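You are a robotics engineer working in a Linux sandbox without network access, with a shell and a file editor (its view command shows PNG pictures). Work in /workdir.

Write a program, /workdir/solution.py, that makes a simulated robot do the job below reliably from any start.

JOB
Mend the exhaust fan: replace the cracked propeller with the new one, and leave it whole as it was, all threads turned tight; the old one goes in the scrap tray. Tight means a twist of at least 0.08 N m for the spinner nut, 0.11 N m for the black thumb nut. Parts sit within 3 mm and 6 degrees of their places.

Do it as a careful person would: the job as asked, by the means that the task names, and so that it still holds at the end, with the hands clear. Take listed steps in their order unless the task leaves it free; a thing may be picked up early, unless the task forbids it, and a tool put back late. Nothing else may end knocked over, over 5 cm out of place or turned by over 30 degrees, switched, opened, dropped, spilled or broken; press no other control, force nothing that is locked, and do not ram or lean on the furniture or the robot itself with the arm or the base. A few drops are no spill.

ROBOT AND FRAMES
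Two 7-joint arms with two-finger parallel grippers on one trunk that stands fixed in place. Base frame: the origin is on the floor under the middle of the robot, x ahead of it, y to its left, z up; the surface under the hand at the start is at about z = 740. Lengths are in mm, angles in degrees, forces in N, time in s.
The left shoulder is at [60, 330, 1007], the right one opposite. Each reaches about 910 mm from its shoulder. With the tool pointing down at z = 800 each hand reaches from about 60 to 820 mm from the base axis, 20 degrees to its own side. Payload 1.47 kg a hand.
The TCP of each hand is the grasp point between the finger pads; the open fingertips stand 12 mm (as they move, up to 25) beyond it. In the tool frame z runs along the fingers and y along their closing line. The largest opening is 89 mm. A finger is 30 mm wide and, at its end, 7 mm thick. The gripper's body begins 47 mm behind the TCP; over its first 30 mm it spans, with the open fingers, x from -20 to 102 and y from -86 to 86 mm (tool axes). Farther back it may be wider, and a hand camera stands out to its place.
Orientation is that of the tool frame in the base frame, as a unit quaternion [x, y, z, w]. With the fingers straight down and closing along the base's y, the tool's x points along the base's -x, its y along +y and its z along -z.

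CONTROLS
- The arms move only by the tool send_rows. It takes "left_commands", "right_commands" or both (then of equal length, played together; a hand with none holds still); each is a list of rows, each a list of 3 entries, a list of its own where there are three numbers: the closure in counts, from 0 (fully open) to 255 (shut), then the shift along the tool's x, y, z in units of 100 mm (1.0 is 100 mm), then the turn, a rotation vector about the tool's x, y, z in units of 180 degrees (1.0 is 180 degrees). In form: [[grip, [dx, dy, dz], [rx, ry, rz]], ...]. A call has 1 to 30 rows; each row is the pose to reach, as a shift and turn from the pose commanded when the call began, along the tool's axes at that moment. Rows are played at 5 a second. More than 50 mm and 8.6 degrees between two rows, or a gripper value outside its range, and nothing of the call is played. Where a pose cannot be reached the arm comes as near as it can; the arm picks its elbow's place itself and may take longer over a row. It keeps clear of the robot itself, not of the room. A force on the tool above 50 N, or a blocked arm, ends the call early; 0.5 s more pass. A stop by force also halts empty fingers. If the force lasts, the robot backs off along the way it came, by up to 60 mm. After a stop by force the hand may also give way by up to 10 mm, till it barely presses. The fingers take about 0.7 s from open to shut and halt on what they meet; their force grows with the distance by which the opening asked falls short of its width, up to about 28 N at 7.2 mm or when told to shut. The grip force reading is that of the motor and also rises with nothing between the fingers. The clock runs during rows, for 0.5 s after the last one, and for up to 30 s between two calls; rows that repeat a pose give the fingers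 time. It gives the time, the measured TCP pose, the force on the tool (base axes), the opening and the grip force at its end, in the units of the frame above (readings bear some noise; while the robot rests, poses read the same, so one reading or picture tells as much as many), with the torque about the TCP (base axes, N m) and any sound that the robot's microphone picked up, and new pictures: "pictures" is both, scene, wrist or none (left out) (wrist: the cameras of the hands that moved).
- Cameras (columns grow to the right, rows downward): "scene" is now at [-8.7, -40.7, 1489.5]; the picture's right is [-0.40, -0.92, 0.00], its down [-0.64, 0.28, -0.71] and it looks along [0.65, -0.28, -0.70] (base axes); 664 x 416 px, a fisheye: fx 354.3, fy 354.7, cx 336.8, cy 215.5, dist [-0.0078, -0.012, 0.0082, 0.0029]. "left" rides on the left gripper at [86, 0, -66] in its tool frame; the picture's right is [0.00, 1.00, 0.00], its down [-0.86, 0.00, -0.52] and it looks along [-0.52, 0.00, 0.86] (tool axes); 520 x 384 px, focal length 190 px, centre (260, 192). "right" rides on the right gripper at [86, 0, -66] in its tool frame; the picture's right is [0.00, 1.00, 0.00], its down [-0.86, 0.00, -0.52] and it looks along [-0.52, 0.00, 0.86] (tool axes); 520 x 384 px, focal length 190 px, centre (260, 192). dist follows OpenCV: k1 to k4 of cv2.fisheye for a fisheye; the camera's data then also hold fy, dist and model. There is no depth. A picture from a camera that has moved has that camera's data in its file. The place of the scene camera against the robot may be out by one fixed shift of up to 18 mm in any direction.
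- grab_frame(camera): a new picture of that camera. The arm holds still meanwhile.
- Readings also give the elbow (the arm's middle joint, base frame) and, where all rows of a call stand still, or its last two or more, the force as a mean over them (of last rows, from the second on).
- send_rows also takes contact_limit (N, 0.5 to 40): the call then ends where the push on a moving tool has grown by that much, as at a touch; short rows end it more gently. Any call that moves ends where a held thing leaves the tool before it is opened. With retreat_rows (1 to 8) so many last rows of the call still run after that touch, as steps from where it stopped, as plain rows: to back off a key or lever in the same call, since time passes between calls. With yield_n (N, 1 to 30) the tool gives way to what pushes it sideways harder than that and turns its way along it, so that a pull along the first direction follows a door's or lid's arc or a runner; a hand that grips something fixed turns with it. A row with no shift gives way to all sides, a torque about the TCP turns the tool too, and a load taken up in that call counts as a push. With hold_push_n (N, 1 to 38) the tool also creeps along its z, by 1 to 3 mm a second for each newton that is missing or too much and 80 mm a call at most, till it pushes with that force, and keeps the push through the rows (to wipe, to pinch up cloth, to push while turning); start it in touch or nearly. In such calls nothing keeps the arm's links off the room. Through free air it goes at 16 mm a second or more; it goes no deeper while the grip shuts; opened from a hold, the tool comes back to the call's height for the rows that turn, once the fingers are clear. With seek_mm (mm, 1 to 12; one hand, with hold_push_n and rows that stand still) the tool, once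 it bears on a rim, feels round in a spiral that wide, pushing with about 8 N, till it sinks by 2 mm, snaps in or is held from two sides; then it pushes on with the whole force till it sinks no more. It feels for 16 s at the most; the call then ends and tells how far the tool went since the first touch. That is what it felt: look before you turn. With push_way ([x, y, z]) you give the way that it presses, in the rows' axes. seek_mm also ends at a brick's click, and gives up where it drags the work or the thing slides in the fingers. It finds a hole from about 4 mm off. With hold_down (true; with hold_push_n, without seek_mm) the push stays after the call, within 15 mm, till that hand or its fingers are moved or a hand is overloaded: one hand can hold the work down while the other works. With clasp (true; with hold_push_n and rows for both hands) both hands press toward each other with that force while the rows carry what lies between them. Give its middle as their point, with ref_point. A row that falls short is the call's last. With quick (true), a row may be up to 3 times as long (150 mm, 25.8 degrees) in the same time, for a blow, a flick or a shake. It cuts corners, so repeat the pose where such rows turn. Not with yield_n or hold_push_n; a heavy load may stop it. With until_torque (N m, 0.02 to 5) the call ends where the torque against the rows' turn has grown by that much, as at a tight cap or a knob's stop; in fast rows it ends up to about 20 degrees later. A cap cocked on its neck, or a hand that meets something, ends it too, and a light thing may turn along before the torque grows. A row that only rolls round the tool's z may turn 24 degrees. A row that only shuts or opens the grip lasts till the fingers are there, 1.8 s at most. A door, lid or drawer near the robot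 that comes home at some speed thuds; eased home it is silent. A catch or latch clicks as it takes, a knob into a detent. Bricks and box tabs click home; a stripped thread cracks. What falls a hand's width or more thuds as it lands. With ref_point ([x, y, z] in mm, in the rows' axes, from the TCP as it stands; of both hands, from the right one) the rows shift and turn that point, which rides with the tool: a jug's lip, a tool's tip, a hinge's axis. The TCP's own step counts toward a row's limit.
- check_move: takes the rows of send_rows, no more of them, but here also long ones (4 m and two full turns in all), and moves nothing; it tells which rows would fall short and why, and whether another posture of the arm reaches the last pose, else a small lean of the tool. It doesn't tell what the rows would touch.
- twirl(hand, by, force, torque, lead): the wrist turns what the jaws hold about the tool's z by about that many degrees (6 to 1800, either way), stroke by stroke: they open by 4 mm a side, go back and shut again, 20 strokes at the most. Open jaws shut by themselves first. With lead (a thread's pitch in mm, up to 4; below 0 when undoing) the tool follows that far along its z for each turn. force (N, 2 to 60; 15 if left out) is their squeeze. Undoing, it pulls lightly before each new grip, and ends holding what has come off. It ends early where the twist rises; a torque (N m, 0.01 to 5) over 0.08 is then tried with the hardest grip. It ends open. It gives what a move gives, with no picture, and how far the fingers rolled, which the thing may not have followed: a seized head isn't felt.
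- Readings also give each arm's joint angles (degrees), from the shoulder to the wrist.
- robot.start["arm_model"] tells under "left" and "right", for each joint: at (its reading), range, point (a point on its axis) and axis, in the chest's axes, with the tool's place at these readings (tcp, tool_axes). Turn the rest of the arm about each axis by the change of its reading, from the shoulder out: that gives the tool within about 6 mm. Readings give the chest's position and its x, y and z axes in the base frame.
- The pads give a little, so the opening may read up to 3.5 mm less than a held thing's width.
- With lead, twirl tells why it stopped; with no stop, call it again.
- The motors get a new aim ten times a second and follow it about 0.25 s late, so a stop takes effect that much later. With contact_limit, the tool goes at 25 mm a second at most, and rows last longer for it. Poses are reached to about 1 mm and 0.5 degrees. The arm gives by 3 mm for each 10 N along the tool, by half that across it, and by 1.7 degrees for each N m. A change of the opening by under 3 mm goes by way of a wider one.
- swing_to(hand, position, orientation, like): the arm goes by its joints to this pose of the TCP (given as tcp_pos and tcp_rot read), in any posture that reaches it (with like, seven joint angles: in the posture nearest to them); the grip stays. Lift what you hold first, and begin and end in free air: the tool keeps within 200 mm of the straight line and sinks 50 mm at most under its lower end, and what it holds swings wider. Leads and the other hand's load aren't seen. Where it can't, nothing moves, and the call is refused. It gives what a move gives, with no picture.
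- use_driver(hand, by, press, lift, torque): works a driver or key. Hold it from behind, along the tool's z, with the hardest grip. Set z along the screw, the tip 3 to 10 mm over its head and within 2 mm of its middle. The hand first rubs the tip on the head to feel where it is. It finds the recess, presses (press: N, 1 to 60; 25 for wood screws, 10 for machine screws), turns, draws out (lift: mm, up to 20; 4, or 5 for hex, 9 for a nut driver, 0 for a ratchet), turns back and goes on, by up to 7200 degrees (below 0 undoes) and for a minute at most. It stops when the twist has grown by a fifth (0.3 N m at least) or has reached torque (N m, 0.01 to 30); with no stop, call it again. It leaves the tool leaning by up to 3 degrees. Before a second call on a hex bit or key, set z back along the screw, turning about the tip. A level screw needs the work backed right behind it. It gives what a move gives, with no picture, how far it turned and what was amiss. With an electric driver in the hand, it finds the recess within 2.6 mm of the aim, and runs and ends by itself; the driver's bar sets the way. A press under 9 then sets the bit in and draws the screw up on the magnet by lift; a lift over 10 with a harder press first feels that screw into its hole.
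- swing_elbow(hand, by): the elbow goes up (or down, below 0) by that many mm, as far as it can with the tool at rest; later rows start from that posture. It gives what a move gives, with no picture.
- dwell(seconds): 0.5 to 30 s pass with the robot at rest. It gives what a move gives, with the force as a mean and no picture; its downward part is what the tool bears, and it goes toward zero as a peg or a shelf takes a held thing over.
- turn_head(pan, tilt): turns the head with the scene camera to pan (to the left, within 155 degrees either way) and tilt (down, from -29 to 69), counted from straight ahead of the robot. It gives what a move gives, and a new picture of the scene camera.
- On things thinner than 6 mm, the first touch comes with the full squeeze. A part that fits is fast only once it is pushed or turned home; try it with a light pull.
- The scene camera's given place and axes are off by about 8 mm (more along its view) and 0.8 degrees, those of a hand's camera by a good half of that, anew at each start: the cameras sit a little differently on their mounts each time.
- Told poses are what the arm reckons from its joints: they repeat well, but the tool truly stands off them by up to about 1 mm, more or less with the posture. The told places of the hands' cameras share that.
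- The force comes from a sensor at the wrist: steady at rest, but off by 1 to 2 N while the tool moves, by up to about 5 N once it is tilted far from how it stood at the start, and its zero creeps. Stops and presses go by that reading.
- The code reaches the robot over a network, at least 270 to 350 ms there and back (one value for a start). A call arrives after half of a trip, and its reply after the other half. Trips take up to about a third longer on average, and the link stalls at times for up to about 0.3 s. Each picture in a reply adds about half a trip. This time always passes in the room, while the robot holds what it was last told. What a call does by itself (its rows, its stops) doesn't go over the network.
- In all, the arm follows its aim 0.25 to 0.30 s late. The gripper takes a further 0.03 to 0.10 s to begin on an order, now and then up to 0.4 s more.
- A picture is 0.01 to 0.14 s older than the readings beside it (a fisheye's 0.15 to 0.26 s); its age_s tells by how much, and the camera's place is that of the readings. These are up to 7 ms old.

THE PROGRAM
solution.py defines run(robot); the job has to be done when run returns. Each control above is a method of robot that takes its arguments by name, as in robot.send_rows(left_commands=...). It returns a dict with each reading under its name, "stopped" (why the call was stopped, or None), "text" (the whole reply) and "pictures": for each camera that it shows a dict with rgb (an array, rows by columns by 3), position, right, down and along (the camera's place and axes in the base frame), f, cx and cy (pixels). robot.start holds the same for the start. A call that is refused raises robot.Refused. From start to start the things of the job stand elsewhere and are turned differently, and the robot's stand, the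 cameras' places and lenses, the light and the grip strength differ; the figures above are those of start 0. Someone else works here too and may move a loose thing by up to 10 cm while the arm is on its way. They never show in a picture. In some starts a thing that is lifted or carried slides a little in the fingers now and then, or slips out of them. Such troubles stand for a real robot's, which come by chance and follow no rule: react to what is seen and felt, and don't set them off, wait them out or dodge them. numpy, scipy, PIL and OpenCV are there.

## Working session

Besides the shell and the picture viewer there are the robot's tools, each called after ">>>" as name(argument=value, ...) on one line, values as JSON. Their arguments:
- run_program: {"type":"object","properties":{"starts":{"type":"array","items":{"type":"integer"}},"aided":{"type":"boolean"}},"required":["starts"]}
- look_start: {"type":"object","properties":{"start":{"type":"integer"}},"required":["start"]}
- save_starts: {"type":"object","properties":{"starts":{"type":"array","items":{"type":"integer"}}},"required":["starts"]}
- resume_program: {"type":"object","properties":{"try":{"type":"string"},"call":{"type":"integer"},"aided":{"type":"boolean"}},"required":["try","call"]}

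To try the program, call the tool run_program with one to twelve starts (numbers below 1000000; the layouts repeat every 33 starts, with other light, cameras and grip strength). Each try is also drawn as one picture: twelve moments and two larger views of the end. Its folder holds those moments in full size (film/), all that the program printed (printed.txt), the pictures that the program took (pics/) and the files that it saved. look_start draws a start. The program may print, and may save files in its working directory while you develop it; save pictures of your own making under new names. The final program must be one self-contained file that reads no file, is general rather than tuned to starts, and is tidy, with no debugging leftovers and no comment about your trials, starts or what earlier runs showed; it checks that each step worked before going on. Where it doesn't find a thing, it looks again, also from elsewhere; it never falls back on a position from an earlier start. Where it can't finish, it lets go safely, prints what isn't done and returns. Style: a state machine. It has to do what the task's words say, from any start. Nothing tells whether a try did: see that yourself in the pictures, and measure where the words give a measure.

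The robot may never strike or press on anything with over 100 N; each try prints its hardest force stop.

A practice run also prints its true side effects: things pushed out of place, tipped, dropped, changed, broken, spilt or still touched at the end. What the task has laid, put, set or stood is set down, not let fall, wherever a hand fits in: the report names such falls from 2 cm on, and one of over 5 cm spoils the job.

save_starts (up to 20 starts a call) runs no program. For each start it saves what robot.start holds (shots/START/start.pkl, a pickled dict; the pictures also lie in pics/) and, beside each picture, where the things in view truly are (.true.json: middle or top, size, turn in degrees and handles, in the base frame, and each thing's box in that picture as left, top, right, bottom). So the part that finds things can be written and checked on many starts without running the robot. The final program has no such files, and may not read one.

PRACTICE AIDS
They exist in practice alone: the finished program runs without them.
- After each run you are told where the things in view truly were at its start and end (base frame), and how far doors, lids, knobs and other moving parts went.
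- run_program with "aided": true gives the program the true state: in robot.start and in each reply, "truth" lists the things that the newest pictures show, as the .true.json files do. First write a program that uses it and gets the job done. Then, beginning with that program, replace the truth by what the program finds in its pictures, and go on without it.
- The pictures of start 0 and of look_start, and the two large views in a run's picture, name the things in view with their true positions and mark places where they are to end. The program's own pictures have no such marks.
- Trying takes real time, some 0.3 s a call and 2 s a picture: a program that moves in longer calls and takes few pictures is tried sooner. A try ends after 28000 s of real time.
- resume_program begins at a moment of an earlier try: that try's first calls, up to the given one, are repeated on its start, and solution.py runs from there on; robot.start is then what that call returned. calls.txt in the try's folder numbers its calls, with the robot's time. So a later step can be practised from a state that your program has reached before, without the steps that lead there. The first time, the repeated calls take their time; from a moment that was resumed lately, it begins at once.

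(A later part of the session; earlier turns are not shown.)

```bash
cd /workdir; cat src/p2_find.py
```

```text
# ---------------------------------------------------------------- the parts

@dataclass(frozen=True)
class Kind:
    """A kind of part. Heights are counted from its foot."""
    name: str
    colour: object
    rings: tuple      # (radius, height) pairs that outline the round piece the fingers hold
    bore: float       # radius of the hole in its top, 0 if it has none
    span: float       # radius of the whole part
    grasp: float      # height of the fingertips when they hold it
    seat: float       # the foot's height above the floor when it is on the fan
    entry: float      # the foot's height above the floor where it meets its stud or shaft
    pitch: float = 0.0
    tight: float = 0.0    # the twist in N m from which it counts as tight

    @property
    def width(self):
        return 2 * max(radius for radius, _ in self.rings)

    @property
    def height(self):
        return self.rings[-1][1]

    @property
    def bladed(self):
        return self.bore > 0 and not self.pitch

    @property
    def mark(self):
        """From the foot to the middle of the round piece."""
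        return UP * (self.rings[0][1] + self.height) / 2

    @property
    def open_grip(self):
        return grip_for(self.width + 11)


NUT = Kind("thumb nut", dark, ((10.1, 0), (10.1, 12)), 2.6, 11, 1.5, 804, 813, pitch=0.8, tight=0.11)
SPINNER = Kind("spinner nut", red, ((11.3, 0), (11.3, 10.5), (9.0, 14.3), (3.0, 16)), 0, 12, 3.0, 793, 804, pitch=1.0, tight=0.08)
GUARD = Kind("guard", teal, ((17.0, 18), (17.0, 26), (15.0, 30)), 0, 130, 21.0, 802, 813)
OLD = Kind("cracked propeller", brown, ((15.6, 0), (15.6, 26)), 4.3, 76, 18.0, 767, 804)
NEW = Kind("new propeller", blue, OLD.rings, OLD.bore, OLD.span, OLD.grasp, OLD.seat, OLD.entry)

CIRCLE = unit(np.arange(0.0, 360.0, 7.5))


def propeller_score(kind, rgb, seen, step):
    """How much each cell of a plan looks like the middle of a propeller."""
    distance = np.hypot(*grid(95, step))
    kernel = contrast(distance < 70, distance > 85) + contrast(distance < 15, distance > 85)
    return match(kind.colour(rgb) * seen, kernel) / 1.5


def knob_score(kind, rgb, seen, step):
    """How much each cell of a plan looks like the middle of a solid round piece that stands out on all sides."""
    radius = kind.width / 2
    x, y = grid(radius + 13, step)
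    distance, sector = np.hypot(x, y), np.floor(np.degrees(np.arctan2(y, x)) / 45) % 8
    field = (-2 * np.log(rgb.mean(axis=-1) + 0.05) if kind is NUT else kind.colour(rgb)).astype(np.float32)
    disc = (distance < radius - 2.5) / (distance < radius - 2.5).sum()
    rims = [(distance > radius + 7) & (distance < radius + 13) & (sector == index) for index in range(8)]
    around = np.max([match(field, rim / rim.sum()) for rim in rims], axis=0)
    return (match(cv2.erode(field, np.ones((2, 2))), disc) - around) * ramp(match(kind.colour(rgb) * seen, disc), 0.5, 0.8)


def spot_part(view, kind, guess, radius, others=()):
    """Rough foot point of a part that stands at guess's height within radius of it, or None.

    others are the foot points of like parts that are not the one sought.
    """
    step, score_of = (3.0, propeller_score) if kind.bladed else (1.5, knob_score)
    middle = guess + kind.mark
    points, rgb, seen = view.plan(middle, radius + (95 if kind.bladed else 30), step)
    allowed = apart(points, guess) <= radius
    for other in others:
        allowed &= apart(points, view.behind(other + kind.mark, middle[2])) > kind.width
    score, point = peak(score_of(kind, rgb, seen, step) * allowed, points)
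    return at(point, guess[2]) if score > 0.6 else None


def silhouette(kind, foot, view):
    """Points and normals of the outline that the part's round piece shows to the camera."""
    radii, heights = np.array(kind.rings, float).T
    offset = foot - view.position
    extent = (CIRCLE @ offset)[:, None] + radii
    ring = (extent / (-offset[2] - heights)).argmax(axis=1)
    return foot + CIRCLE * radii[ring, None] + UP * heights[ring, None], CIRCLE


def fit_silhouette(view, kind, foot):
    """Foot point of a part from the outline of its round piece, or None."""
    def border(inner, outer):
        if kind is NUT:
            return dark(inner) * ramp(outer.mean(axis=-1) / (inner.mean(axis=-1) + 0.02), 1.15, 1.4) * (1 - black(1.5 * outer))
        return kind.colour(inner) * (1 - kind.colour(outer))

    values, agreed = fit_outline([view], lambda v, _: silhouette(kind, at(v, foot[2]), view), foot[:2], (20, 20), border, (7, 3))
    return at(values, foot[2]) if agreed.mean() > 0.25 else None


def fit_bore(view, kind, foot, radius):
    """Foot point of a part from the dark hole in its top, or None."""
    step = 0.25
    points, rgb, seen = view.plan(foot + UP * kind.height, radius + 12, step)
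    distance = np.hypot(*grid(10, step))
    rim = (distance > kind.bore + 1) & (distance < kind.bore + 4.5)
    level = rgb.mean(axis=-1) if kind is NUT else rgb.max(axis=-1)
    score = match(np.log(level + 0.03), contrast(rim, distance < kind.bore))
    score *= ramp(match(kind.colour(rgb) * seen, rim / rim.sum()), 0.6, 0.9)
    score, point = peak(score * (apart(points, foot) <= radius), points)
    return at(point, foot[2]) if score > 0.25 else None


def blade_yaw(view, kind, foot):
    """Bearing of a propeller's blades, up to quarter turns."""
    angles = np.arange(0.0, 360.0, 3.0)
    points = foot + kind.mark + np.arange(30.0, 62.0, 2.0)[:, None, None] * unit(angles)
    rgb, seen = view.read(view.project(points))
    known = seen * (1 - black(rgb))
    cover = kind.colour(rgb)
    wave = ((cover - (cover * known).sum() / (known.sum() + 1e-6)) * known * np.exp(4j * np.radians(angles))).sum()
    return math.degrees(np.angle(wave)) / 4


def tab_outline():
    """Points and normals round the guard's two tabs, for a guard that lies along x."""
    run = np.arange(GUARD_RING + 8, STUD_RADIUS + 0.1, 2.5)[:, None] * unit(0.0)
    end = unit(np.arange(-75.0, 76.0, 15.0))
    sides = [np.tile(unit(angle), (len(run), 1)) for angle in (90.0, -90.0)]
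    normals = np.concatenate([*sides, end])
    points = np.concatenate([run, run, np.tile(STUD_RADIUS * unit(0.0), (len(end), 1))]) + TAB_HALF * normals
    return np.concatenate([points, -points]) + UP * TAB_THICKNESS, np.concatenate([normals, -normals])


TAB_POINTS, TAB_NORMALS = tab_outline()


def tab_border(inner, outer):
    return white(inner) * ramp(inner[..., 2] - outer[..., 2], 0.05, 0.15)


def fit_tabs(view, foot):
    """The guard's place and the bearing of its tabs, or None."""
    angles = np.arange(0.0, 180.0, 1.0)
    run = np.concatenate([np.arange(-116.0, -95.0, 2.0), np.arange(96.0, 117.0, 2.0)])[:, None, None]

    def whiteness(sideways):
        rgb, seen = view.read(view.project(foot + UP * TAB_THICKNESS + run * unit(angles) + sideways * unit(angles + 90)))
        return (white(rgb) * seen).mean(axis=0)

    yaw = angles[(whiteness(-4) + whiteness(0) + whiteness(4) - whiteness(-12) - whiteness(12)).argmax()]
    values, agreed = fit_outline([view], lambda v, _: (turned(TAB_POINTS, v[2]) + at(v, foot[2]), turned(TAB_NORMALS, v[2])),
                                 [*foot[:2], yaw], (5, 5, 5), tab_border, (6, 3))
    return Spot(at(values, foot[2]), values[2]) if agreed.reshape(2, -1).mean(axis=1).min() > 0.3 else None


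def fit_part(view, kind, foot, radius=8):
    """Exact foot point of a part that stands at foot's height and near it, or None."""
    if kind.bladed:
        return fit_bore(view, kind, foot, radius)
    found = [fit_silhouette(view, kind, foot)] + ([fit_bore(view, kind, foot, radius)] if kind.bore else [])
    on_bare_table = foot[2] < TABLE_Z + 20
    return first_of(found if on_bare_table else found[::-1])


def find_part(views, kind, guess, radius, others=()):
    """Exact place of a part near guess, on the table or above it, from two views; or None.

    A guard whose tabs do not show has no yaw.
    """
    for z in (guess[2], TABLE_Z, PLATE_Z + 8):
        feet = [spot_part(view, kind, at(guess, z), radius, others) for view in views]
        for reach in (20, 8, None):
            if any(foot is None for foot in feet):
                break
            middles = [foot + kind.mark for foot in feet]
            middle, miss = crossing(views, middles)
            foot = middle - kind.mark
            if not TABLE_Z - (50 if reach else 8) < foot[2] < PLATE_Z + (70 if reach else 35):
                break
            if reach:
                feet = [fit_part(view, kind, foot, reach) for view in views]
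            elif miss < 4:
                if foot[2] < TABLE_Z + 3:
                    foot = np.mean([view.behind(seen, TABLE_Z + kind.mark[2]) for view, seen in zip(views, middles)], axis=0) - kind.mark
                if kind is GUARD:
                    tabs = first_of(fit_tabs(view, foot) for view in views)
                    return Spot(foot, tabs and tabs.yaw)
                return Spot(foot, blade_yaw(views[0], kind, foot) if kind.bladed else 0.0)
    return None


# ---------------------------------------------------------------- the fan, the tray, the table

PLATE_POINTS, PLATE_NORMALS = rounded_square(PLATE_HALF, PLATE_CORNER, 7.0)


def plate_border(inner, outer):
    return cream(inner) * (1 - 0.9 * cream(outer)) * ramp(outer.mean(axis=-1), 0.35, 0.50)


def plate_outline(values, view):
    """The plate's edge for a fan at (x, y) whose studs lie along the given bearing."""
    points = turned(PLATE_POINTS, values[2] + 45) + at(values, PLATE_Z)
    normals = turned(PLATE_NORMALS, values[2] + 45)
    flank_shows = ((view.position - points) * normals).sum(axis=1) > 0
    return points - 2 * UP * flank_shows[:, None], normals


def spot_fan(view, guess, radius):
    """Rough place of the cream plate within radius of guess, or None."""
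    step = 4.0
    points, rgb, seen = view.plan(at(guess, PLATE_Z), radius + 170, step)
    field = (cream(rgb) - 0.4) * seen * (1 - black(rgb))
    near = apart(points, guess) <= radius
    best, spot = 0.3, None
    for yaw in np.arange(0.0, 90.0, 5.0):
        x, y = grid(170, step, yaw + 45)
        box = np.maximum(abs(x), abs(y))
        kernel = contrast((box < PLATE_HALF) & (np.hypot(x, y) > 92), (box > PLATE_HALF) & (box < PLATE_HALF + 14))
        score, point = peak(match(field, kernel) * near, points)
        if score > best:
            best, spot = score, Spot(point, yaw)
    return spot


def fit_fan(view, fan):
    """Exact place of the fan near where it was, or None unless two sides at right angles agree."""
    values, agreed = fit_outline([view], plate_outline, [*fan.point[:2], fan.yaw], (30, 30, 10), plate_border, (12, 5, 3))
    sides = agreed.reshape(2, 2, -1).sum(axis=(0, 2))
    if sides.min() < 8 or sides.sum() < 28:
        return None
    return Spot(at(values, PLATE_Z), values[2])


def find_fan(view, fan):
    """The fan's exact place, where it was or as far off as it may have been pushed; or None."""
    found = fit_fan(view, fan)
    if found is None or apart(found.point, fan.point) > 6:
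        rough = spot_fan(view, fan.point, 140)
        if rough is not None:
            return fit_fan(view, Spot(rough.point, fan.yaw + wrap(rough.yaw - fan.yaw, 90)))
    return found


def calibrate(views, fan):
    """The hand camera's mounting error and the fan's place, from several views of the plate."""
    def outline(values, view):
        index = 9 + 6 * views.index(view)
        return plate_outline(values, view.remount(values[3:9] + values[index:index + 6]))

    start = [*fan.point[:2], fan.yaw] + [0.0] * (6 + 6 * len(views))
    spread = [50, 50, 20] + [5, 5, 5, 0.5, 0.5, 0.5] + [0.3, 0.3, 0.3, 0.05, 0.05, 0.05] * len(views)
    values, agreed = fit_outline(views, outline, start, spread, plate_border, (18, 8, 4, 3))
    if agreed.reshape(len(views), -1).sum(axis=1).min() < 45:
        return None
    return values[3:9], Spot(at(values, PLATE_Z), values[2])


def studs(fan):
    """The two studs' points at the plate's height, the one nearer to the robot first."""
    return sorted((fan.point + STUD_RADIUS * unit(fan.yaw + turn) for turn in (0, 180)), key=lambda point: point[0])


def off_plate(fan, points):
    """How far the points lie outside the plate, seen from above."""
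    return abs(turned(points - fan.point, -fan.yaw - 45)[..., :2]).max(axis=-1) - PLATE_HALF


def nut_share(view, stud):
    """How much of a thumb nut shows on this stud, from 0 to 1."""
    return view.share(dark, at(stud, NUT.seat + NUT.height) + 6.5 * CIRCLE)


def neutral(rgb):
    r, g, b, level = shares(rgb)
    return (np.maximum(abs(r - b), abs(r + b - 2 * g)) < 0.11) & (level > 0.5)


FLOOR_POINTS, FLOOR_NORMALS = rounded_square(TRAY_HALF - 7, 16.0, 8.0)


def floor_outline(values, view):
    """The edge of the tray's floor, or its rim where that hides the floor."""
    normals = turned(FLOOR_NORMALS, values[2])
    floor = turned(FLOOR_POINTS, values[2]) + at(values, TRAY_FLOOR)
    rim = floor + 5 * normals + UP * (TRAY_RIM - TRAY_FLOOR)
    extents = [((edge - view.position) * normals).sum(axis=1) / (view.position[2] - edge[:, 2]) for edge in (floor, rim)]
    return np.where((extents[0] < extents[1])[:, None], floor, rim), normals


def floor_border(inner, outer):
    level = outer.mean(axis=-1)
    return neutral(inner) * ramp(inner.mean(axis=-1) - level, 0.05, 0.25) * (level > 0.35) * (brown(outer) < 0.3)


def spot_tray(view, guess, radius, least):
    """Rough place of the tray, a light grey square between darker walls, within radius of guess; or None."""
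    step, run = 3.0, 45
    shrink = (view.position[2] - TRAY_RIM) / (view.position[2] - TRAY_FLOOR)
    best, spot = least, None
    for yaw in np.arange(0.0, 90.0, 4.0):
        points, rgb, seen = view.plan(at(guess, TRAY_RIM), radius + 110, step, yaw)
        known = (seen & (brown(rgb) < 0.3) & (rgb.mean(axis=-1) > 0.35)).astype(np.float32)
        level = np.log(rgb.mean(axis=-1) + 0.05)
        sides = []
        for axis, sign in ((0, 1), (1, 1), (0, -1), (1, -1)):
            away = sign * unit(yaw + 90 * axis) @ (guess - view.position)
            offset = min(TRAY_HALF - 2, (TRAY_HALF - 7) * shrink - away * (1 - shrink))
            both = np.roll(known, sign, axis) * np.roll(known, -sign, axis)
            drop = ramp(np.roll(level, sign, axis) - np.roll(level, -sign, axis), 0.06, 0.20) * both
            drop = cv2.dilate(drop.astype(np.float32), np.ones((3, 1) if axis == 0 else (1, 3)))
            window = (run, 1) if axis == 0 else (1, run)
            side = (cv2.blur(drop, window) + 0.04) / (cv2.blur(both, window) + 0.12)
            sides.append(np.roll(np.minimum(side, 1), -sign * round(offset / step), axis))
        stained = cv2.blur(known * ~neutral(rgb), (run, run))
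        score = (np.mean(sides, axis=0) + np.min(sides, axis=0)) / 2 - 2 * stained
        score, point = peak(score * (apart(points, guess) <= radius), points)
        if score > best:
            best, spot = score, Spot(at(point, TRAY_FLOOR), yaw)
    return spot


def fit_tray(view, tray):
    """Exact place of the tray near where it was, or None unless two sides at right angles agree."""
    values, agreed = fit_outline([view], floor_outline, [*tray.point[:2], tray.yaw], (15, 15, 5), floor_border, (10, 5))
    return Spot(at(values, TRAY_FLOOR), values[2]) if agreed.reshape(2, 2, -1).sum(axis=(0, 2)).min() >= 8 else None


def find_tray(view, guess, radius):
    """Place of the tray within radius of guess, or None."""
    rough = spot_tray(view, guess, radius, 0.55)
    return rough and (fit_tray(view, rough) or rough)


def free_place(view, fan, wish, span, taken, usable):
    """The bare spot of table nearest to wish with room for a part of this span, or None.

    taken lists (point, span) of places to keep clear; usable(points) masks where the hand can work.
    """
    step = 5.0
    points, rgb, seen = view.plan(at(wish, TABLE_Z), 420, step)
    bare = cv2.medianBlur((neutral(rgb) & (rgb.mean(axis=-1) < 1.45) & seen).astype(np.uint8), 3)
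    room = cv2.distanceTransform(np.pad(bare, 1), cv2.DIST_L2, 5)[1:-1, 1:-1] * step
    for point, other in taken:
        room = np.minimum(room, apart(points, point) - other)
    fits = (room > span + 12) & (off_plate(fan, points) > max(span + 15, 120)) & usable(points)
    score = np.minimum(room - span, 45) * 3 - apart(points, wish)
    return peak(np.where(fits, score, -np.inf), points)[1] if fits.any() else None
```

```bash
cd /workdir; cat src/p3_arm.py
```

```text
# ---------------------------------------------------------------- the arms

SHUT, FULL_OPENING = 255, 88.8
FINGER_LENGTH, WRIST_LENGTH, SHOULDER_OFFSET, ARM_REACH = 25.0, 247.0, 76.0, 632.0
POINTING_DOWN = Rotation.from_quat([0, 1, 0, 0])


class Trouble(Exception):
    """A step did not work out; it may be tried again."""


class Place(Enum):
    FAN = "on the fan"
    TABLE = "on the table"
    TRAY = "in the tray"
    HAND = "in a hand"
    LOST = "somewhere near its spot"


@dataclass(eq=False)
class Part:
    """One part, and what is known about it."""
    kind: Kind
    stud: int = None
    place: Place = Place.FAN
    spot: Spot = None
    undone: float = 0.0    # how far a nut is turned back from its seat
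    tight: bool = False
    shifts: int = 0        # how often it was seen to have shifted in the fingers


@dataclass
class Hold:
    """A part in the fingers: the fingertips' height over its foot, and its yaw against the hand's."""
    part: Part
    hang: float
    twist: float


@dataclass(frozen=True)
class Pose:
    """Where the fingertips are, the hand's yaw, and how far it leans to reach farther."""
    tip: np.ndarray
    yaw: float
    lean: float = 0.0

    @property
    def grip_point(self):
        return np.array([-self.lean / 4, 0.0, FINGER_LENGTH])

    def tool(self):
        rotation = Rotation.from_euler("ZY", [self.yaw, self.lean], degrees=True) * POINTING_DOWN
        return self.tip - rotation.apply(self.grip_point), rotation

    def raised(self, rise):
        return replace(self, tip=self.tip + rise * UP)

    def at_height(self, z):
        return replace(self, tip=at(self.tip, z))

    def turned_to(self, yaw):
        return replace(self, yaw=yaw)

    def toward(self, other, share):
        return Pose(self.tip + share * (other.tip - self.tip), self.yaw + share * (other.yaw - self.yaw),
                    self.lean + share * (other.lean - self.lean))

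    def underside(self, opening):
        """Points on the outside of the fingers and under the gripper's body."""
        fingers = [(x, side * (opening / 2 + out), FINGER_LENGTH - up) for x in (-15, 0, 15) for side in (-1, 1)
                   for out, up in ((0, 0), (7, 0), (16, 20), (26, 40), (40, 60))]
        body = [(x, y, -47) for x in (-20, 40, 70, 102) for y in (-35, 0, 35)]
        position, rotation = self.tool()
        return position + rotation.apply(fingers + body)


def finger_dip(lean):
    """How far a leaning finger's corner hangs below the grip point."""
    return (15 - lean / 4) * math.sin(math.radians(lean))


def half_stroke(lean):
    """How far the wrist can turn either way about the upright with this lean."""
    return 119.0 if not lean else 54.0 if lean < 25 else 45.0


def grip_for(opening):
    return round(SHUT * (1 - min(opening / FULL_OPENING, 1)))


class Arm:
    """One arm with its gripper and its camera."""

    def __init__(self, robot, name):
        self.robot, self.name = robot, name
        self.side = 1 if name == "left" else -1
        self.shoulder = np.array(robot.start["chest position"]) + [60.0, 330.0 * self.side, 0.0]
        self.grip, self.hold, self.parked, self.mount_error = 0, None, False, None
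        self.take_readings(robot.start)
        self.start_afresh(Pose(self.position, self.facing(self.position)))
        picture = robot.start["pictures"][name]
        self.eye = self.rotation.inv().apply(np.array(picture["position"]) - self.position)
        self.eye_axes = self.rotation.inv().apply([picture[axis] for axis in ("right", "down", "along")])
        self.grey = table_colour(picture["rgb"])

    def take_readings(self, reply):
        self.reply = reply
        self.position = np.array(reply[self.name + "_tcp_pos"], float)
        self.rotation = Rotation.from_quat(reply[self.name + "_tcp_rot"])
        self.force = np.array(reply[self.name + "_wrist_force"], float)
        self.opening = reply[self.name + "_gripper_width"]

    @property
    def twist(self):
        """The torque about the upright through the fingertips; a nut that is tightened makes it rise."""
        lever = -self.rotation.apply(self.pose.grip_point) / 1000
        return self.reply[self.name + "_wrist_torque"][2] + np.cross(lever, self.force)[2]

    def measured(self, near):
        """The pose that the readings give, with its angles counted near to those of near."""
        x, y, _ = self.rotation.as_matrix().T
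        lean = math.degrees(math.asin(np.clip(x[2], -1, 1)))
        pose = Pose(self.position, near.yaw + wrap(bearing(y) - 90 - near.yaw), near.lean if abs(lean - near.lean) < 2 else lean)
        return replace(pose, tip=self.position + self.rotation.apply(pose.grip_point))

    def start_afresh(self, near):
        """Take the measured pose as the commanded one, from which the next rows count."""
        self.pose, self.aim = self.measured(near), (self.position, self.rotation)

    # ---- what the arm can reach

    def facing(self, point):
        """The yaw with the camera on the far side, where the wrist is in the middle of its range."""
        return bearing(point - self.shoulder) + 180

    def nearest_yaw(self, point, yaw, period):
        return self.facing(point) + wrap(yaw - self.facing(point), period)

    def reaches(self, pose):
        position, rotation = pose.tool()
        wrist = position - rotation.apply(WRIST_LENGTH * UP) - self.shoulder
        within = math.hypot(math.hypot(*wrist[:2]) - SHOULDER_OFFSET, wrist[2]) <= ARM_REACH
        return within and abs(pose.yaw - self.facing(pose.tip)) < 125

    def lean_for(self, tips, turn=0.0):
        """The least lean with which the hand, turned that far from facing them, gets to all the points."""
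        return next((lean for lean in (0.0, 12.0, 22.0) if all(self.reaches(Pose(tip, self.facing(tip) + turn, lean)) for tip in tips)), 32.0)

    def viewpoint(self, point, distance, yaw=None, leans=(0.0, 12.0, 24.0), slant=14.0):
        """A pose from which the camera sees the point at this distance, clear of the fingers."""
        yaw = self.facing(point) if yaw is None else yaw
        sight = distance * np.array([-math.sin(math.radians(slant)), 0.0, math.cos(math.radians(slant))])
        for lean in leans if abs(yaw - self.facing(point)) < 60 else leans[:1]:
            pose = Pose(point, yaw, lean)
            pose = replace(pose, tip=point + pose.tool()[1].apply(pose.grip_point - self.eye - sight))
            if self.reaches(pose):
                return pose
        inward = unit(bearing(self.shoulder - pose.tip))
        steps = (replace(pose, tip=pose.tip + back * inward) for back in range(5, 300, 5))
        return next((nearer for nearer in steps if self.reaches(nearer)), pose)

    # ---- moves

    def play(self, steps, may_fall_short=False, **options):
        """Play (grip, pose) steps as rows. True if a touch or a twist that was asked for ended them."""
        while len(steps) > 30:
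            if self.play(steps[:24], may_fall_short, **{key: options[key] for key in options if key != "pictures"}):
                return True
            steps = steps[24:]
        start, origin, back = self.pose, self.aim[0], self.aim[1].inv()
        tools = [pose.tool() for _, pose in steps]
        rows = [[grip, (back.apply(position - origin) / 100).tolist(), ((back * rotation).as_rotvec() / math.pi).tolist()]
                for (grip, _), (position, rotation) in zip(steps, tools)]
        self.parked = False
        self.take_readings(self.robot.send_rows(**{self.name + "_commands": rows}, **options))
        self.grip, goal = steps[-1]
        stopped, text = self.reply["stopped"] or "", self.reply["text"]
        short = "out of reach" in text and np.linalg.norm(self.position - tools[-1][0]) > 2
        if "on the row's line" in text:
            self.pose = goal.at_height(self.measured(goal).tip[2])
            self.aim = self.pose.tool()
        elif stopped or short or "hold_push_n" in options:
            self.start_afresh(start.toward(goal, 0.5))
        else:
            self.pose, self.aim = goal, tools[-1]
        if self.hold and (self.opening < self.hold.part.kind.width - 6 or "left the tool" in stopped):
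            part, self.hold = self.hold.part, None
            passed = self.pose.toward(start, min(1, 70 / (apart(start.tip, self.pose.tip) + 1)))
            part.place, part.spot = Place.LOST, Spot(at(passed.tip, TABLE_Z), part.spot.yaw)
            raise Trouble(f"the {part.kind.name} has left the fingers")
        expected = options.keys() & {"contact_limit", "until_torque", "hold_push_n"} and "its limit" not in stopped
        if (stopped and not expected) or (short and not may_fall_short):
            raise Trouble(f"the {self.name} hand did not get there: {stopped or 'out of reach'}")
        return bool(stopped)

    def path(self, poses, step=35.0):
        """Steps through the poses, short enough for one row each."""
        steps, last = [], self.pose
        for pose in poses:
            turn = math.hypot(pose.yaw - last.yaw, pose.lean - last.lean)
            count = max(1, math.ceil(np.linalg.norm(pose.tip - last.tip) / step - 1e-6), math.ceil(turn / 8.0 - 1e-6))
            steps += [(self.grip, last.toward(pose, i / count)) for i in range(1, count + 1)]
            last = pose
        return steps

    def move(self, *poses, step=35.0, may_fall_short=False):
        steps = self.path([self.pose, *poses], step)
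        self.play(steps + steps[-1:], may_fall_short)

    def look(self, *poses):
        """Move through the poses, come to rest and take a picture."""
        steps = self.path([self.pose, *poses])
        self.play(steps + steps[-1:] * 2, may_fall_short=True, pictures="wrist")
        position, rotation = self.aim
        drift = Rotation.from_rotvec(0.3 * (rotation.inv() * self.rotation).as_rotvec())
        self.aim = position + 0.5 * (self.position - position), rotation * drift
        view = View(self.reply["pictures"][self.name], self.position + self.rotation.apply(self.eye),
                    self.rotation.apply(self.eye_axes), self.grey)
        return view if self.mount_error is None else view.remount(self.mount_error)

    def feel(self, z, creep=8.0, limit=3.0):
        """Go straight down or up to this height, creeping over the last stretch. True if something stops the hand."""
        start, goal = self.pose, self.pose.at_height(z)
        way = abs(z - start.tip[2])
        fast = max(way - creep, 0.0)
        marks = np.concatenate([np.linspace(0, fast, math.ceil(fast / 4.5) + 1)[1:],
                                np.linspace(fast, way, math.ceil((way - fast) / 1.3) + 1)[1:], [way]])
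        return self.play([(self.grip, start.toward(goal, mark / max(way, 1e-6))) for mark in marks], contact_limit=limit)

    def seek(self):
        """Press down lightly and feel round for the hole."""
        self.play([(self.grip, self.pose)] * 3, hold_push_n=5, seek_mm=4, push_way=self.aim[1].inv().apply(-UP).tolist())

    def set_grip(self, grip):
        self.play([(self.grip, self.pose), (grip, self.pose), (grip, self.pose)])

    def turning(self, goal, grip, rate=None):
        """Steps that set the grip and then turn the hand about the upright through its fingertips."""
        start = self.pose
        count = max(1, math.ceil(abs(goal.yaw - start.yaw) / (rate or (8.4 if start.lean else 23.9)) - 1e-6))
        first = [(self.grip, start)] + [(grip, start)] * (grip != self.grip)
        return first + [(grip, start.toward(goal, i / count)) for i in range(1, count + 1)]

    def turn_freely(self, yaw, grip):
        """Set the grip and swing the hand round to this yaw."""
        rate, options = (22.5, {"quick": True}) if self.pose.lean else (None, {})
        steps = self.turning(self.pose.turned_to(yaw), grip, rate)
        self.play(steps + steps[-1:], **options)

    def tugs(self, steps, free_force):
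        """After the steps, pull up a little. True if what the fingers grip holds them down."""
        pose = steps[-1][1]
        self.play(steps + [(SHUT, pose.raised(2))] + [(SHUT, pose.raised(4))] * 2)
        self.pose = pose
        return self.force[2] < free_force - 2.3

    def park(self):
        """Rise and swing out of the way, into a posture with room at every joint."""
        if self.parked:
            return
        tip = np.array([380.0, 400.0 * self.side, 975.0])
        pose = Pose(tip, self.facing(tip))
        if self.pose.tip[2] < 930:
            risen = self.pose.at_height(max(self.pose.tip[2], 855))
            self.move(risen, risen.toward(pose, 0.4).at_height(935), may_fall_short=True)
        position, rotation = pose.tool()
        self.take_readings(self.robot.swing_to(hand=self.name, position=position.tolist(), orientation=rotation.as_quat().tolist(),
                                               like=[-10, -20, 0, 120, 0, 70, 0]))
        self.start_afresh(pose)
        if self.reply["stopped"]:
            raise Trouble(f"the {self.name} hand did not get clear: {self.reply['stopped']}")
        self.aim, self.pose, self.parked = (position, rotation), pose, True
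```

```bash
cd /workdir; sed -n 1,420p src/p4_job.py
```

```text
# ---------------------------------------------------------------- the job

OVER_FAN, OVER_TABLE = 845.0, 785.0    # least heights of a carried part's foot
THREAD_TURN = 2300.0                   # about how far a nut turns between tight and free
WORK_AREA = np.array([550.0, 0.0, TABLE_Z])
MOST_SETBACKS = 7                      # in any one state


class State(Enum):
    SURVEY = "find the fan"
    NUTS_OFF = "undo the thumb nuts"
    GUARD_OFF = "lift the guard off"
    SPINNER_OFF = "undo the spinner nut"
    SCRAP = "put the cracked propeller in the scrap tray"
    PROPELLER_ON = "fit the new propeller"
    SPINNER_ON = "tighten the spinner nut"
    GUARD_ON = "put the guard back"
    NUTS_ON = "tighten the thumb nuts"
    INSPECT = "check the mended fan"
    DONE = "done"
    RECOVER = "put things in order after a setback"
    ABANDON = "give up"


class Job:
    """What is known about the table, and one method for each state."""

    def __init__(self, robot):
        self.robot = robot
        self.arms = self.left, self.right = Arm(robot, "left"), Arm(robot, "right")
        self.fan = self.tray = self.blades = None
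        self.scene_shift = np.zeros(3)
        self.nuts = [Part(NUT, 0), Part(NUT, 1)]
        self.guard, self.spinner, self.old, self.new = Part(GUARD), Part(SPINNER), Part(OLD), Part(NEW, place=Place.TABLE)
        self.parts = [*self.nuts, self.guard, self.spinner, self.old, self.new]
        self.task, self.setbacks = State.SURVEY, Counter()

    # ---- getting about

    def seat(self, part):
        """The part's foot point when it is on the fan."""
        return at(self.fan.point if part.stud is None else studs(self.fan)[part.stud], part.kind.seat)

    def bystanders(self, part):
        """The other parts that stand at a known place, each with its foot point."""
        return [(other, self.seat(other) if other.place is Place.FAN else other.spot.point) for other in self.parts
                if other is not part and (other.place is Place.FAN or other.place is not Place.HAND and other.spot)]

    def arm_for(self, *points):
        """The arm that is best placed for these points, with the other one cleared away and its camera calibrated."""
        arm = min(self.arms, key=lambda arm: max(apart(arm.shoulder, point) for point in points))
        (self.right if arm is self.left else self.left).park()
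        if arm.mount_error is None:
            self.calibrate(arm)
        return arm

    def route(self, arm, goal):
        """Poses that take the hand, and what it holds, to goal without touching the fan."""
        start = arm.pose
        span, hang = (arm.hold.part.kind.span, arm.hold.hang) if arm.hold else (35.0, 4.0)
        turn = math.hypot(goal.yaw - start.yaw, goal.lean - start.lean)
        way = apart(start.tip, goal.tip)
        if way < 5 and turn < 3:
            return [goal]
        count = max(math.ceil(way / 26), math.ceil(turn / 8))
        poses = [start.toward(goal, i / count) for i in range(count + 1)]
        floors = np.array([hang + (OVER_FAN if off_plate(self.fan, pose.tip) < span + 30 else OVER_TABLE) for pose in poses])
        index = np.arange(count + 1)
        floors = (floors - 20 * abs(index[:, None] - index)).max(axis=1)
        poses = [pose.at_height(max(pose.tip[2], floor)) for pose, floor in zip(poses, floors)]
        return poses + [goal] * bool(poses[-1].tip[2] > goal.tip[2])

    def look_from(self, arm, goal):
        return arm.look(*self.route(arm, goal))

    def look_at(self, arm, point, distance, aside=0.0, **options):
        """A picture of the point from about this far and that far to the side, with the fingers kept above the fan."""
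        while True:
            pose = arm.viewpoint(point, distance, **options)
            pose = replace(pose, tip=pose.tip + aside * unit(pose.yaw + 90))
            if off_plate(self.fan, pose.tip) > 110 or pose.tip[2] > OVER_FAN + 4:
                return self.look_from(arm, pose)
            distance += 10

    def scene(self, pan=-8, tilt=52):
        view = View(self.robot.turn_head(pan=pan, tilt=tilt)["pictures"]["scene"])
        view.position = view.position + self.scene_shift
        return view

    # ---- finding things

    def calibrate(self, arm):
        """Measure the fan and the mounting of the arm's camera from three sides."""
        views = []
        for turn, distance, lean in ((-100, 230, 0.0), (0, 215, 20.0), (100, 200, 0.0)):
            yaw = arm.facing(self.fan.point) + turn * arm.side
            views.append(self.look_at(arm, self.fan.point, distance, yaw=yaw, leans=(lean,)))
            self.follow_fan(spot_fan(views[-1], self.fan.point, 140))
        result = calibrate(views, self.fan)
        if result is None:
            raise Trouble("the views of the fan do not agree")
        arm.mount_error, self.fan = result
        return views

    def follow_fan(self, rough):
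        if rough is None:
            raise Trouble("the fan is not where it was seen")
        self.fan = Spot(rough.point, self.fan.yaw + wrap(rough.yaw - self.fan.yaw, 90))

    def hover(self, arm, pose_over_fan):
        """Go to the pose that pose_over_fan() gives and measure the fan from there; follow it if it has moved."""
        for _ in range(4):
            view = self.look_from(arm, pose_over_fan())
            found = find_fan(view, self.fan)
            if found is None:
                wide = self.look_at(arm, self.fan.point, 270)
                self.follow_fan(find_fan(wide, self.fan) or spot_fan(self.scene(), self.fan.point, 300))
                continue
            moved, self.fan = apart(found.point, self.fan.point), found
            if moved < 10:
                return view
        raise Trouble("the fan cannot be measured")

    def sightings(self, arm, last, spot_in):
        """Rough places to look at: where a thing was, then wherever spot_in(view, guess, radius) sees it."""
        if last is not None:
            yield last
            facing = arm.facing(last)
            for yaw in (facing, facing - 90, facing + 90):
                yield spot_in(self.look_at(arm, at(last, TABLE_Z), 290, yaw=yaw, slant=18), last, 190)
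        arm.park()
        for pan, tilt in ((-8, 52), (-30, 55), (15, 62)):
            yield spot_in(self.scene(pan, tilt), WORK_AREA, 480)
        for ahead, sideways in ((-240, 180), (-240, 0), (-240, -180), (-40, 220 * arm.side), (80, 220 * arm.side)):
            point = at(self.fan.point + [ahead, sideways, 0], TABLE_Z)
            yield spot_in(self.look_at(arm, point, 290, slant=18), point, 190)

    def locate(self, arm, part):
        """Find a loose part and measure it from two sides."""
        kind, last = part.kind, part.spot
        twins = [foot for other, foot in self.bystanders(part) if other.kind is kind and other.place is not Place.LOST]

        def spot_in(view, near, radius):
            return first_of(spot_part(view, kind, at(near, z), radius, twins) for z in (TABLE_Z, PLATE_Z + 8))

        for guess in self.sightings(arm, last and last.point, spot_in):
            for _ in range(2):
                if guess is None:
                    break
                yaw = arm.nearest_yaw(guess, last.yaw - 90, 180) if kind is GUARD else None
                views = [self.look_at(arm, guess, 175 + 0.5 * kind.span, aside, yaw=yaw, slant=12) for aside in (-50, 50)]
                spot = find_part(views, kind, guess, 40, twins) or find_part(views, kind, guess, 150, twins)
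                if spot and apart(spot.point, guess) < 45:
                    if kind is GUARD:
                        spot.yaw = last.yaw if spot.yaw is None else last.yaw + wrap(spot.yaw - last.yaw, 180)
                    part.spot = spot
                    return
                guess = spot and spot.point
        raise Trouble(f"the {kind.name} is nowhere to be seen")

    def locate_tray(self, arm):
        def spot_in(view, near, radius):
            spot = spot_tray(view, near, radius, 0.3)
            return spot and spot.point

        for guess in self.sightings(arm, self.tray and self.tray.point, spot_in):
            found = guess is not None and find_tray(self.look_at(arm, guess, 250), guess, 130)
            if found:
                self.tray = found
                return
        raise Trouble("the scrap tray is nowhere to be seen")

    def parking_place(self, arm):
        """A bare spot in front of the fan for the held part, leaving room for the guard while that is still on."""
        view, part = self.scene(), arm.hold.part
        taken = [(foot, other.kind.span + 20) for other, foot in self.bystanders(part) if other.place is not Place.FAN]
        taken += [(self.tray.point, 1.42 * TRAY_HALF)] if self.tray else []

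        def choose(hand, span, lean):
            def usable(points, nearest):
                distance = apart(points, hand.shoulder)
                ahead = points[..., 0] > max(250, self.fan.point[0] - 370)
                return ahead & (distance > nearest + 4.5 * lean) & (distance < 630) & (points[..., 1] * hand.side > -170)

            wish = self.fan.point + [-260, 70 * hand.side, 0]
            return first_of(free_place(view, self.fan, wish, span, taken, lambda points: usable(points, nearest)) for nearest in (330, 250))

        if self.guard.place is Place.FAN:
            kept = choose(min(self.arms, key=lambda hand: apart(hand.shoulder, self.fan.point)), GUARD.span, 0)
            taken += [(kept, GUARD.span + 20)] * (kept is not None)
        point = choose(arm, max(part.kind.span, 22), arm.pose.lean)
        if point is None:
            raise Trouble(f"there is no room on the table for the {part.kind.name}")
        return point

    def crowding(self, part, pose):
        """How near the hand comes to other things when it takes the part in this pose; 0 if it has room."""
        points = pose.underside(part.kind.width + 11)
        columns = [(off_plate(self.fan, points), PLATE_Z)]
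        columns += [(apart(points, stud) - 3, STUD_TOP) for stud in [self.fan.point, *studs(self.fan)]]
        for other, foot in self.bystanders(part):
            columns += [(apart(points, foot) - other.kind.width / 2, foot[2] + other.kind.height),
                        (apart(points, foot) - min(other.kind.span, GUARD_RING), foot[2] + 0.6 * other.kind.height)]
        return sum(np.square(np.maximum(6 - np.maximum(beside, points[:, 2] - top), 0)).sum() for beside, top in columns)

    # ---- handling parts

    @staticmethod
    def gripping(kind, foot, pose):
        """The pose, turned like the given one, in which the fingers hold a part that stands on foot."""
        return replace(pose, tip=foot + (kind.grasp + finger_dip(pose.lean)) * UP)

    def grasp(self, arm, kind, foot, pose):
        """Straddle the part that stands on foot, coming down from above, and shut the fingers."""
        goal = self.gripping(kind, foot, pose)
        arm.move(goal.at_height(arm.pose.tip[2]))
        if arm.feel(goal.tip[2], creep=4) and arm.pose.tip[2] > goal.tip[2] + 4:
            raise Trouble(f"the fingers met something over the {kind.name}")
        arm.set_grip(SHUT)
        self.check_grip(arm, kind)

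    @staticmethod
    def check_grip(arm, kind):
        if abs(arm.opening - kind.width) > 3:
            raise Trouble(f"the fingers do not have the {kind.name}")

    @staticmethod
    def take(arm, part, spot):
        """Count the part that stands at spot as held."""
        arm.hold = Hold(part, arm.pose.tip[2] - spot.point[2], spot.yaw - arm.pose.yaw)
        part.place, part.spot = Place.HAND, spot

    @staticmethod
    def leave(arm, place):
        """Count the held part as standing where it is."""
        hold, arm.hold = arm.hold, None
        hold.part.place, hold.part.spot = place, Spot(arm.pose.tip - hold.hang * UP, arm.pose.yaw + hold.twist)

    def let_go(self, arm, place):
        """Open the fingers, raise them clear of the part and look at it."""
        kind = arm.hold.part.kind
        self.leave(arm, place)
        arm.set_grip(kind.open_grip)
        return arm.look(arm.pose.raised(10), arm.pose.raised(45))

    def pick(self, arm, part, lean=0.0, yaws_for=None):
        """Pick a loose part up, with at least this lean. yaws_for(spot) lists the yaws that will do, the best first."""
        kind = part.kind
        for _ in range(3):
            self.locate(arm, part)
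            foot = part.spot.point
            lean = max(lean, arm.lean_for([foot + 50 * UP]))
            yaws = yaws_for(part.spot) if yaws_for else [arm.facing(foot) + turn for turn in sorted(range(-105, 106, 15), key=abs)]
            poses = [self.gripping(kind, foot, Pose(foot, yaw, lean)) for yaw in yaws]
            pose = min(poses, key=lambda pose: (not arm.reaches(pose), self.crowding(part, pose)))
            arm.grip = kind.open_grip
            again = fit_part(self.look_from(arm, pose.at_height(foot[2] + kind.height + 22)), kind, foot)
            if again is not None and apart(again, foot) < 4:
                part.spot.point = (foot + again) / 2
                self.grasp(arm, kind, part.spot.point, pose)
                self.take(arm, part, part.spot)
                arm.move(arm.pose.raised(6), arm.pose.raised(25))
                return
        raise Trouble(f"the {kind.name} does not stay put")

    def set_down(self, arm, point, place):
        """Carry the held part to point, lower it till it stands, let go and see that it is there."""
        part, hang = arm.hold.part, arm.hold.hang
        kind, facing = part.kind, arm.facing(point)
        yaw = np.clip(arm.pose.yaw, facing - 110, facing + 110) if kind is GUARD else facing
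        arm.move(*self.route(arm, Pose(point + (hang + 30) * UP, yaw, arm.pose.lean)))
        level, askew = point[2] + hang, 0.2 * kind.span * (place is Place.TABLE)
        if not arm.feel(level - 6, creep=14) or arm.pose.tip[2] > level + 9 + askew:
            raise Trouble(f"the {kind.name} did not come to stand")
        standing = fit_part(self.let_go(arm, place), kind, point, 12)
        if standing is None:
            part.place = Place.LOST
            raise Trouble(f"the {kind.name} is not where it was set down")
        part.spot.point = standing

    def put_aside(self, arm):
        self.set_down(arm, self.parking_place(arm), Place.TABLE)

    def lift_off(self, arm, part, spot):
        """Draw the gripped part off its stud or shaft. False if it is still fast."""
        self.take(arm, part, spot)
        gripped = arm.pose
        if not arm.feel(part.kind.entry + arm.hold.hang + 8, creep=0, limit=4):
            return True
        self.leave(arm, Place.FAN)
        arm.move(gripped, step=5)
        return False

    def take_off(self, arm, part, lean, yaw_for):
        """Lift a part that merely sits on the fan."""
        def over():
            return Pose(at(self.fan.point, max(OVER_FAN + 5, part.kind.seat + part.kind.height + 30)), yaw_for(), lean)

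        arm.grip = part.kind.open_grip
        self.hover(arm, over)
        self.grasp(arm, part.kind, self.seat(part), over())
        if not self.lift_off(arm, part, Spot(self.seat(part), self.fan.yaw)):
            raise Trouble(f"the {part.kind.name} is still fast")

    def offer(self, arm, yaw_for, turn=0.0):
        """Bring the held part down over its stud or shaft, turned on by so much, and feel for it if need be.

        Gives the upward force that the hand reads while it hangs free.
        """
        part, lean = arm.hold.part, arm.pose.lean
        kind, level = part.kind, part.kind.entry + arm.hold.hang

        def over():
            return Pose(at(self.seat(part), level + 22), yaw_for(), lean)

        for _ in range(3):
            self.check_hold(arm, self.hover(arm, over))
            ready = over().turned_to(over().yaw + turn)
            arm.move(ready, ready.raised(-14))
            free_force = arm.force[2]
            touched = arm.feel(level - 8, creep=13)
            if arm.pose.tip[2] > level - 1.8:
                arm.seek()
            if arm.pose.tip[2] < level - 1.8 and (touched if kind.pitch else self.push_home(arm)):
                return free_force
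            arm.move(arm.pose.at_height(ready.tip[2]), step=8)
        raise Trouble(f"the {kind.name} does not go on")

    @staticmethod
    def push_home(arm):
        """Lower the entered part to its seat. False if it sticks on the way."""
        level = arm.hold.part.kind.seat + arm.hold.hang
        for attempt in range(4):
            if attempt > 1:
                arm.seek()
            arm.feel(level - 5, creep=10)
            if arm.pose.tip[2] < level + 2.5:
                return True
        return False

    @staticmethod
    def check_hold(arm, view):
        """See whether the part still sits in the fingers as it was taken."""
        hold, pose = arm.hold, arm.measured(arm.pose)
        part, foot = hold.part, pose.tip - hold.hang * UP
        seen = fit_part(view, part.kind, foot, 12)
        if seen is not None and apart(seen, foot) > 3 and part.shifts < 2:
            part.shifts += 1
            raise Trouble(f"the {part.kind.name} has shifted in the fingers")
        tabs = part.kind is GUARD and fit_tabs(view, foot)
        if tabs:
            hold.twist += wrap(tabs.yaw - pose.yaw - hold.twist, 180)

    # ---- threads

    def turning_lean(self, arm, part):
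        """The lean with which the arm can turn this nut on its seat."""
        tip = at(self.seat(part), OVER_FAN + 5)
        return next((lean for lean in (0.0, 22.0) if arm.reaches(Pose(tip, arm.facing(tip) + half_stroke(lean), lean))), 32.0)

    def nut_foot(self, part):
        """The foot point of a nut that is more or less screwed on."""
        return self.seat(part) + UP * part.kind.pitch * np.clip(part.undone, 0, THREAD_TURN) / 360

    def unscrew(self, arm, part):
        """From above a nut, undo it stroke by stroke and lift it off."""
        kind, facing, swing = part.kind, arm.facing(self.seat(part)), half_stroke(arm.pose.lean)
        arm.turn_freely(facing - swing, kind.open_grip)
        free_force = arm.force[2]
        self.grasp(arm, kind, self.nut_foot(part), arm.pose)
        part.tight, part.undone = False, max(part.undone, 0.0)
        hang = arm.pose.tip[2] - self.nut_foot(part)[2]
        for _ in range(math.ceil((THREAD_TURN + 900) / (2 * swing))):
            part.undone += 2 * swing
            steps = arm.turning(Pose(self.nut_foot(part) + hang * UP, facing + swing, arm.pose.lean), SHUT)
            if part.undone < THREAD_TURN - 500:
                arm.play(steps)
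            elif not arm.tugs(steps, free_force) and self.lift_off(arm, part, Spot(self.nut_foot(part))):
                return
            self.check_grip(arm, kind)
            arm.turn_freely(facing - swing, kind.open_grip)
            free_force = arm.force[2]
        raise Trouble(f"the {kind.name} does not come off")

    def start_thread(self, arm, part, free_force):
        """Turn the offered nut on with a light push, till it holds against a pull."""
        kind, sunk, swing = part.kind, arm.pose, half_stroke(arm.pose.lean)
        self.leave(arm, Place.FAN)
        part.undone = THREAD_TURN
        for press in np.linspace(0.7, 2.2, math.ceil(400 / swing)):
            goal = sunk.raised(-kind.pitch * swing / 180).turned_to(sunk.yaw - 2 * swing)
            arm.pose = sunk.raised(-press)
            if arm.tugs(arm.turning(goal.raised(-press), SHUT, None if sunk.lean else 15.0), free_force):
                arm.pose = goal
                part.undone -= 2 * swing
                return
            self.check_grip(arm, kind)
            arm.move(goal.at_height(sunk.tip[2]), step=1.5)
            arm.turn_freely(sunk.yaw, kind.open_grip)
            free_force = arm.force[2]
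            arm.set_grip(SHUT)
        raise Trouble(f"the {kind.name} does not take the thread")

    def run_down(self, arm, part):
        """Screw a started nut down stroke by stroke, and tighten it when the twist comes."""
        kind, swing = part.kind, half_stroke(arm.pose.lean)
        first = arm.facing(arm.pose.tip) + swing
        lowest = self.gripping(kind, self.seat(part), arm.pose).tip[2]
        snug = False
        while part.undone > -1200:
            arm.turn_freely(first, kind.open_grip)
            if snug and self.tighten(arm, part):
                break
            start, near = arm.pose, part.undone < 800
            goal = start.at_height(max(lowest, start.tip[2] - kind.pitch * swing / 180)).turned_to(first - 2 * swing)
            steps = arm.turning(goal, SHUT, 10.0 if near and not start.lean else None)
            snug = arm.play(steps, until_torque=0.11 if near else 0.2)
            self.check_grip(arm, kind)
            part.undone -= start.yaw - arm.pose.yaw
```

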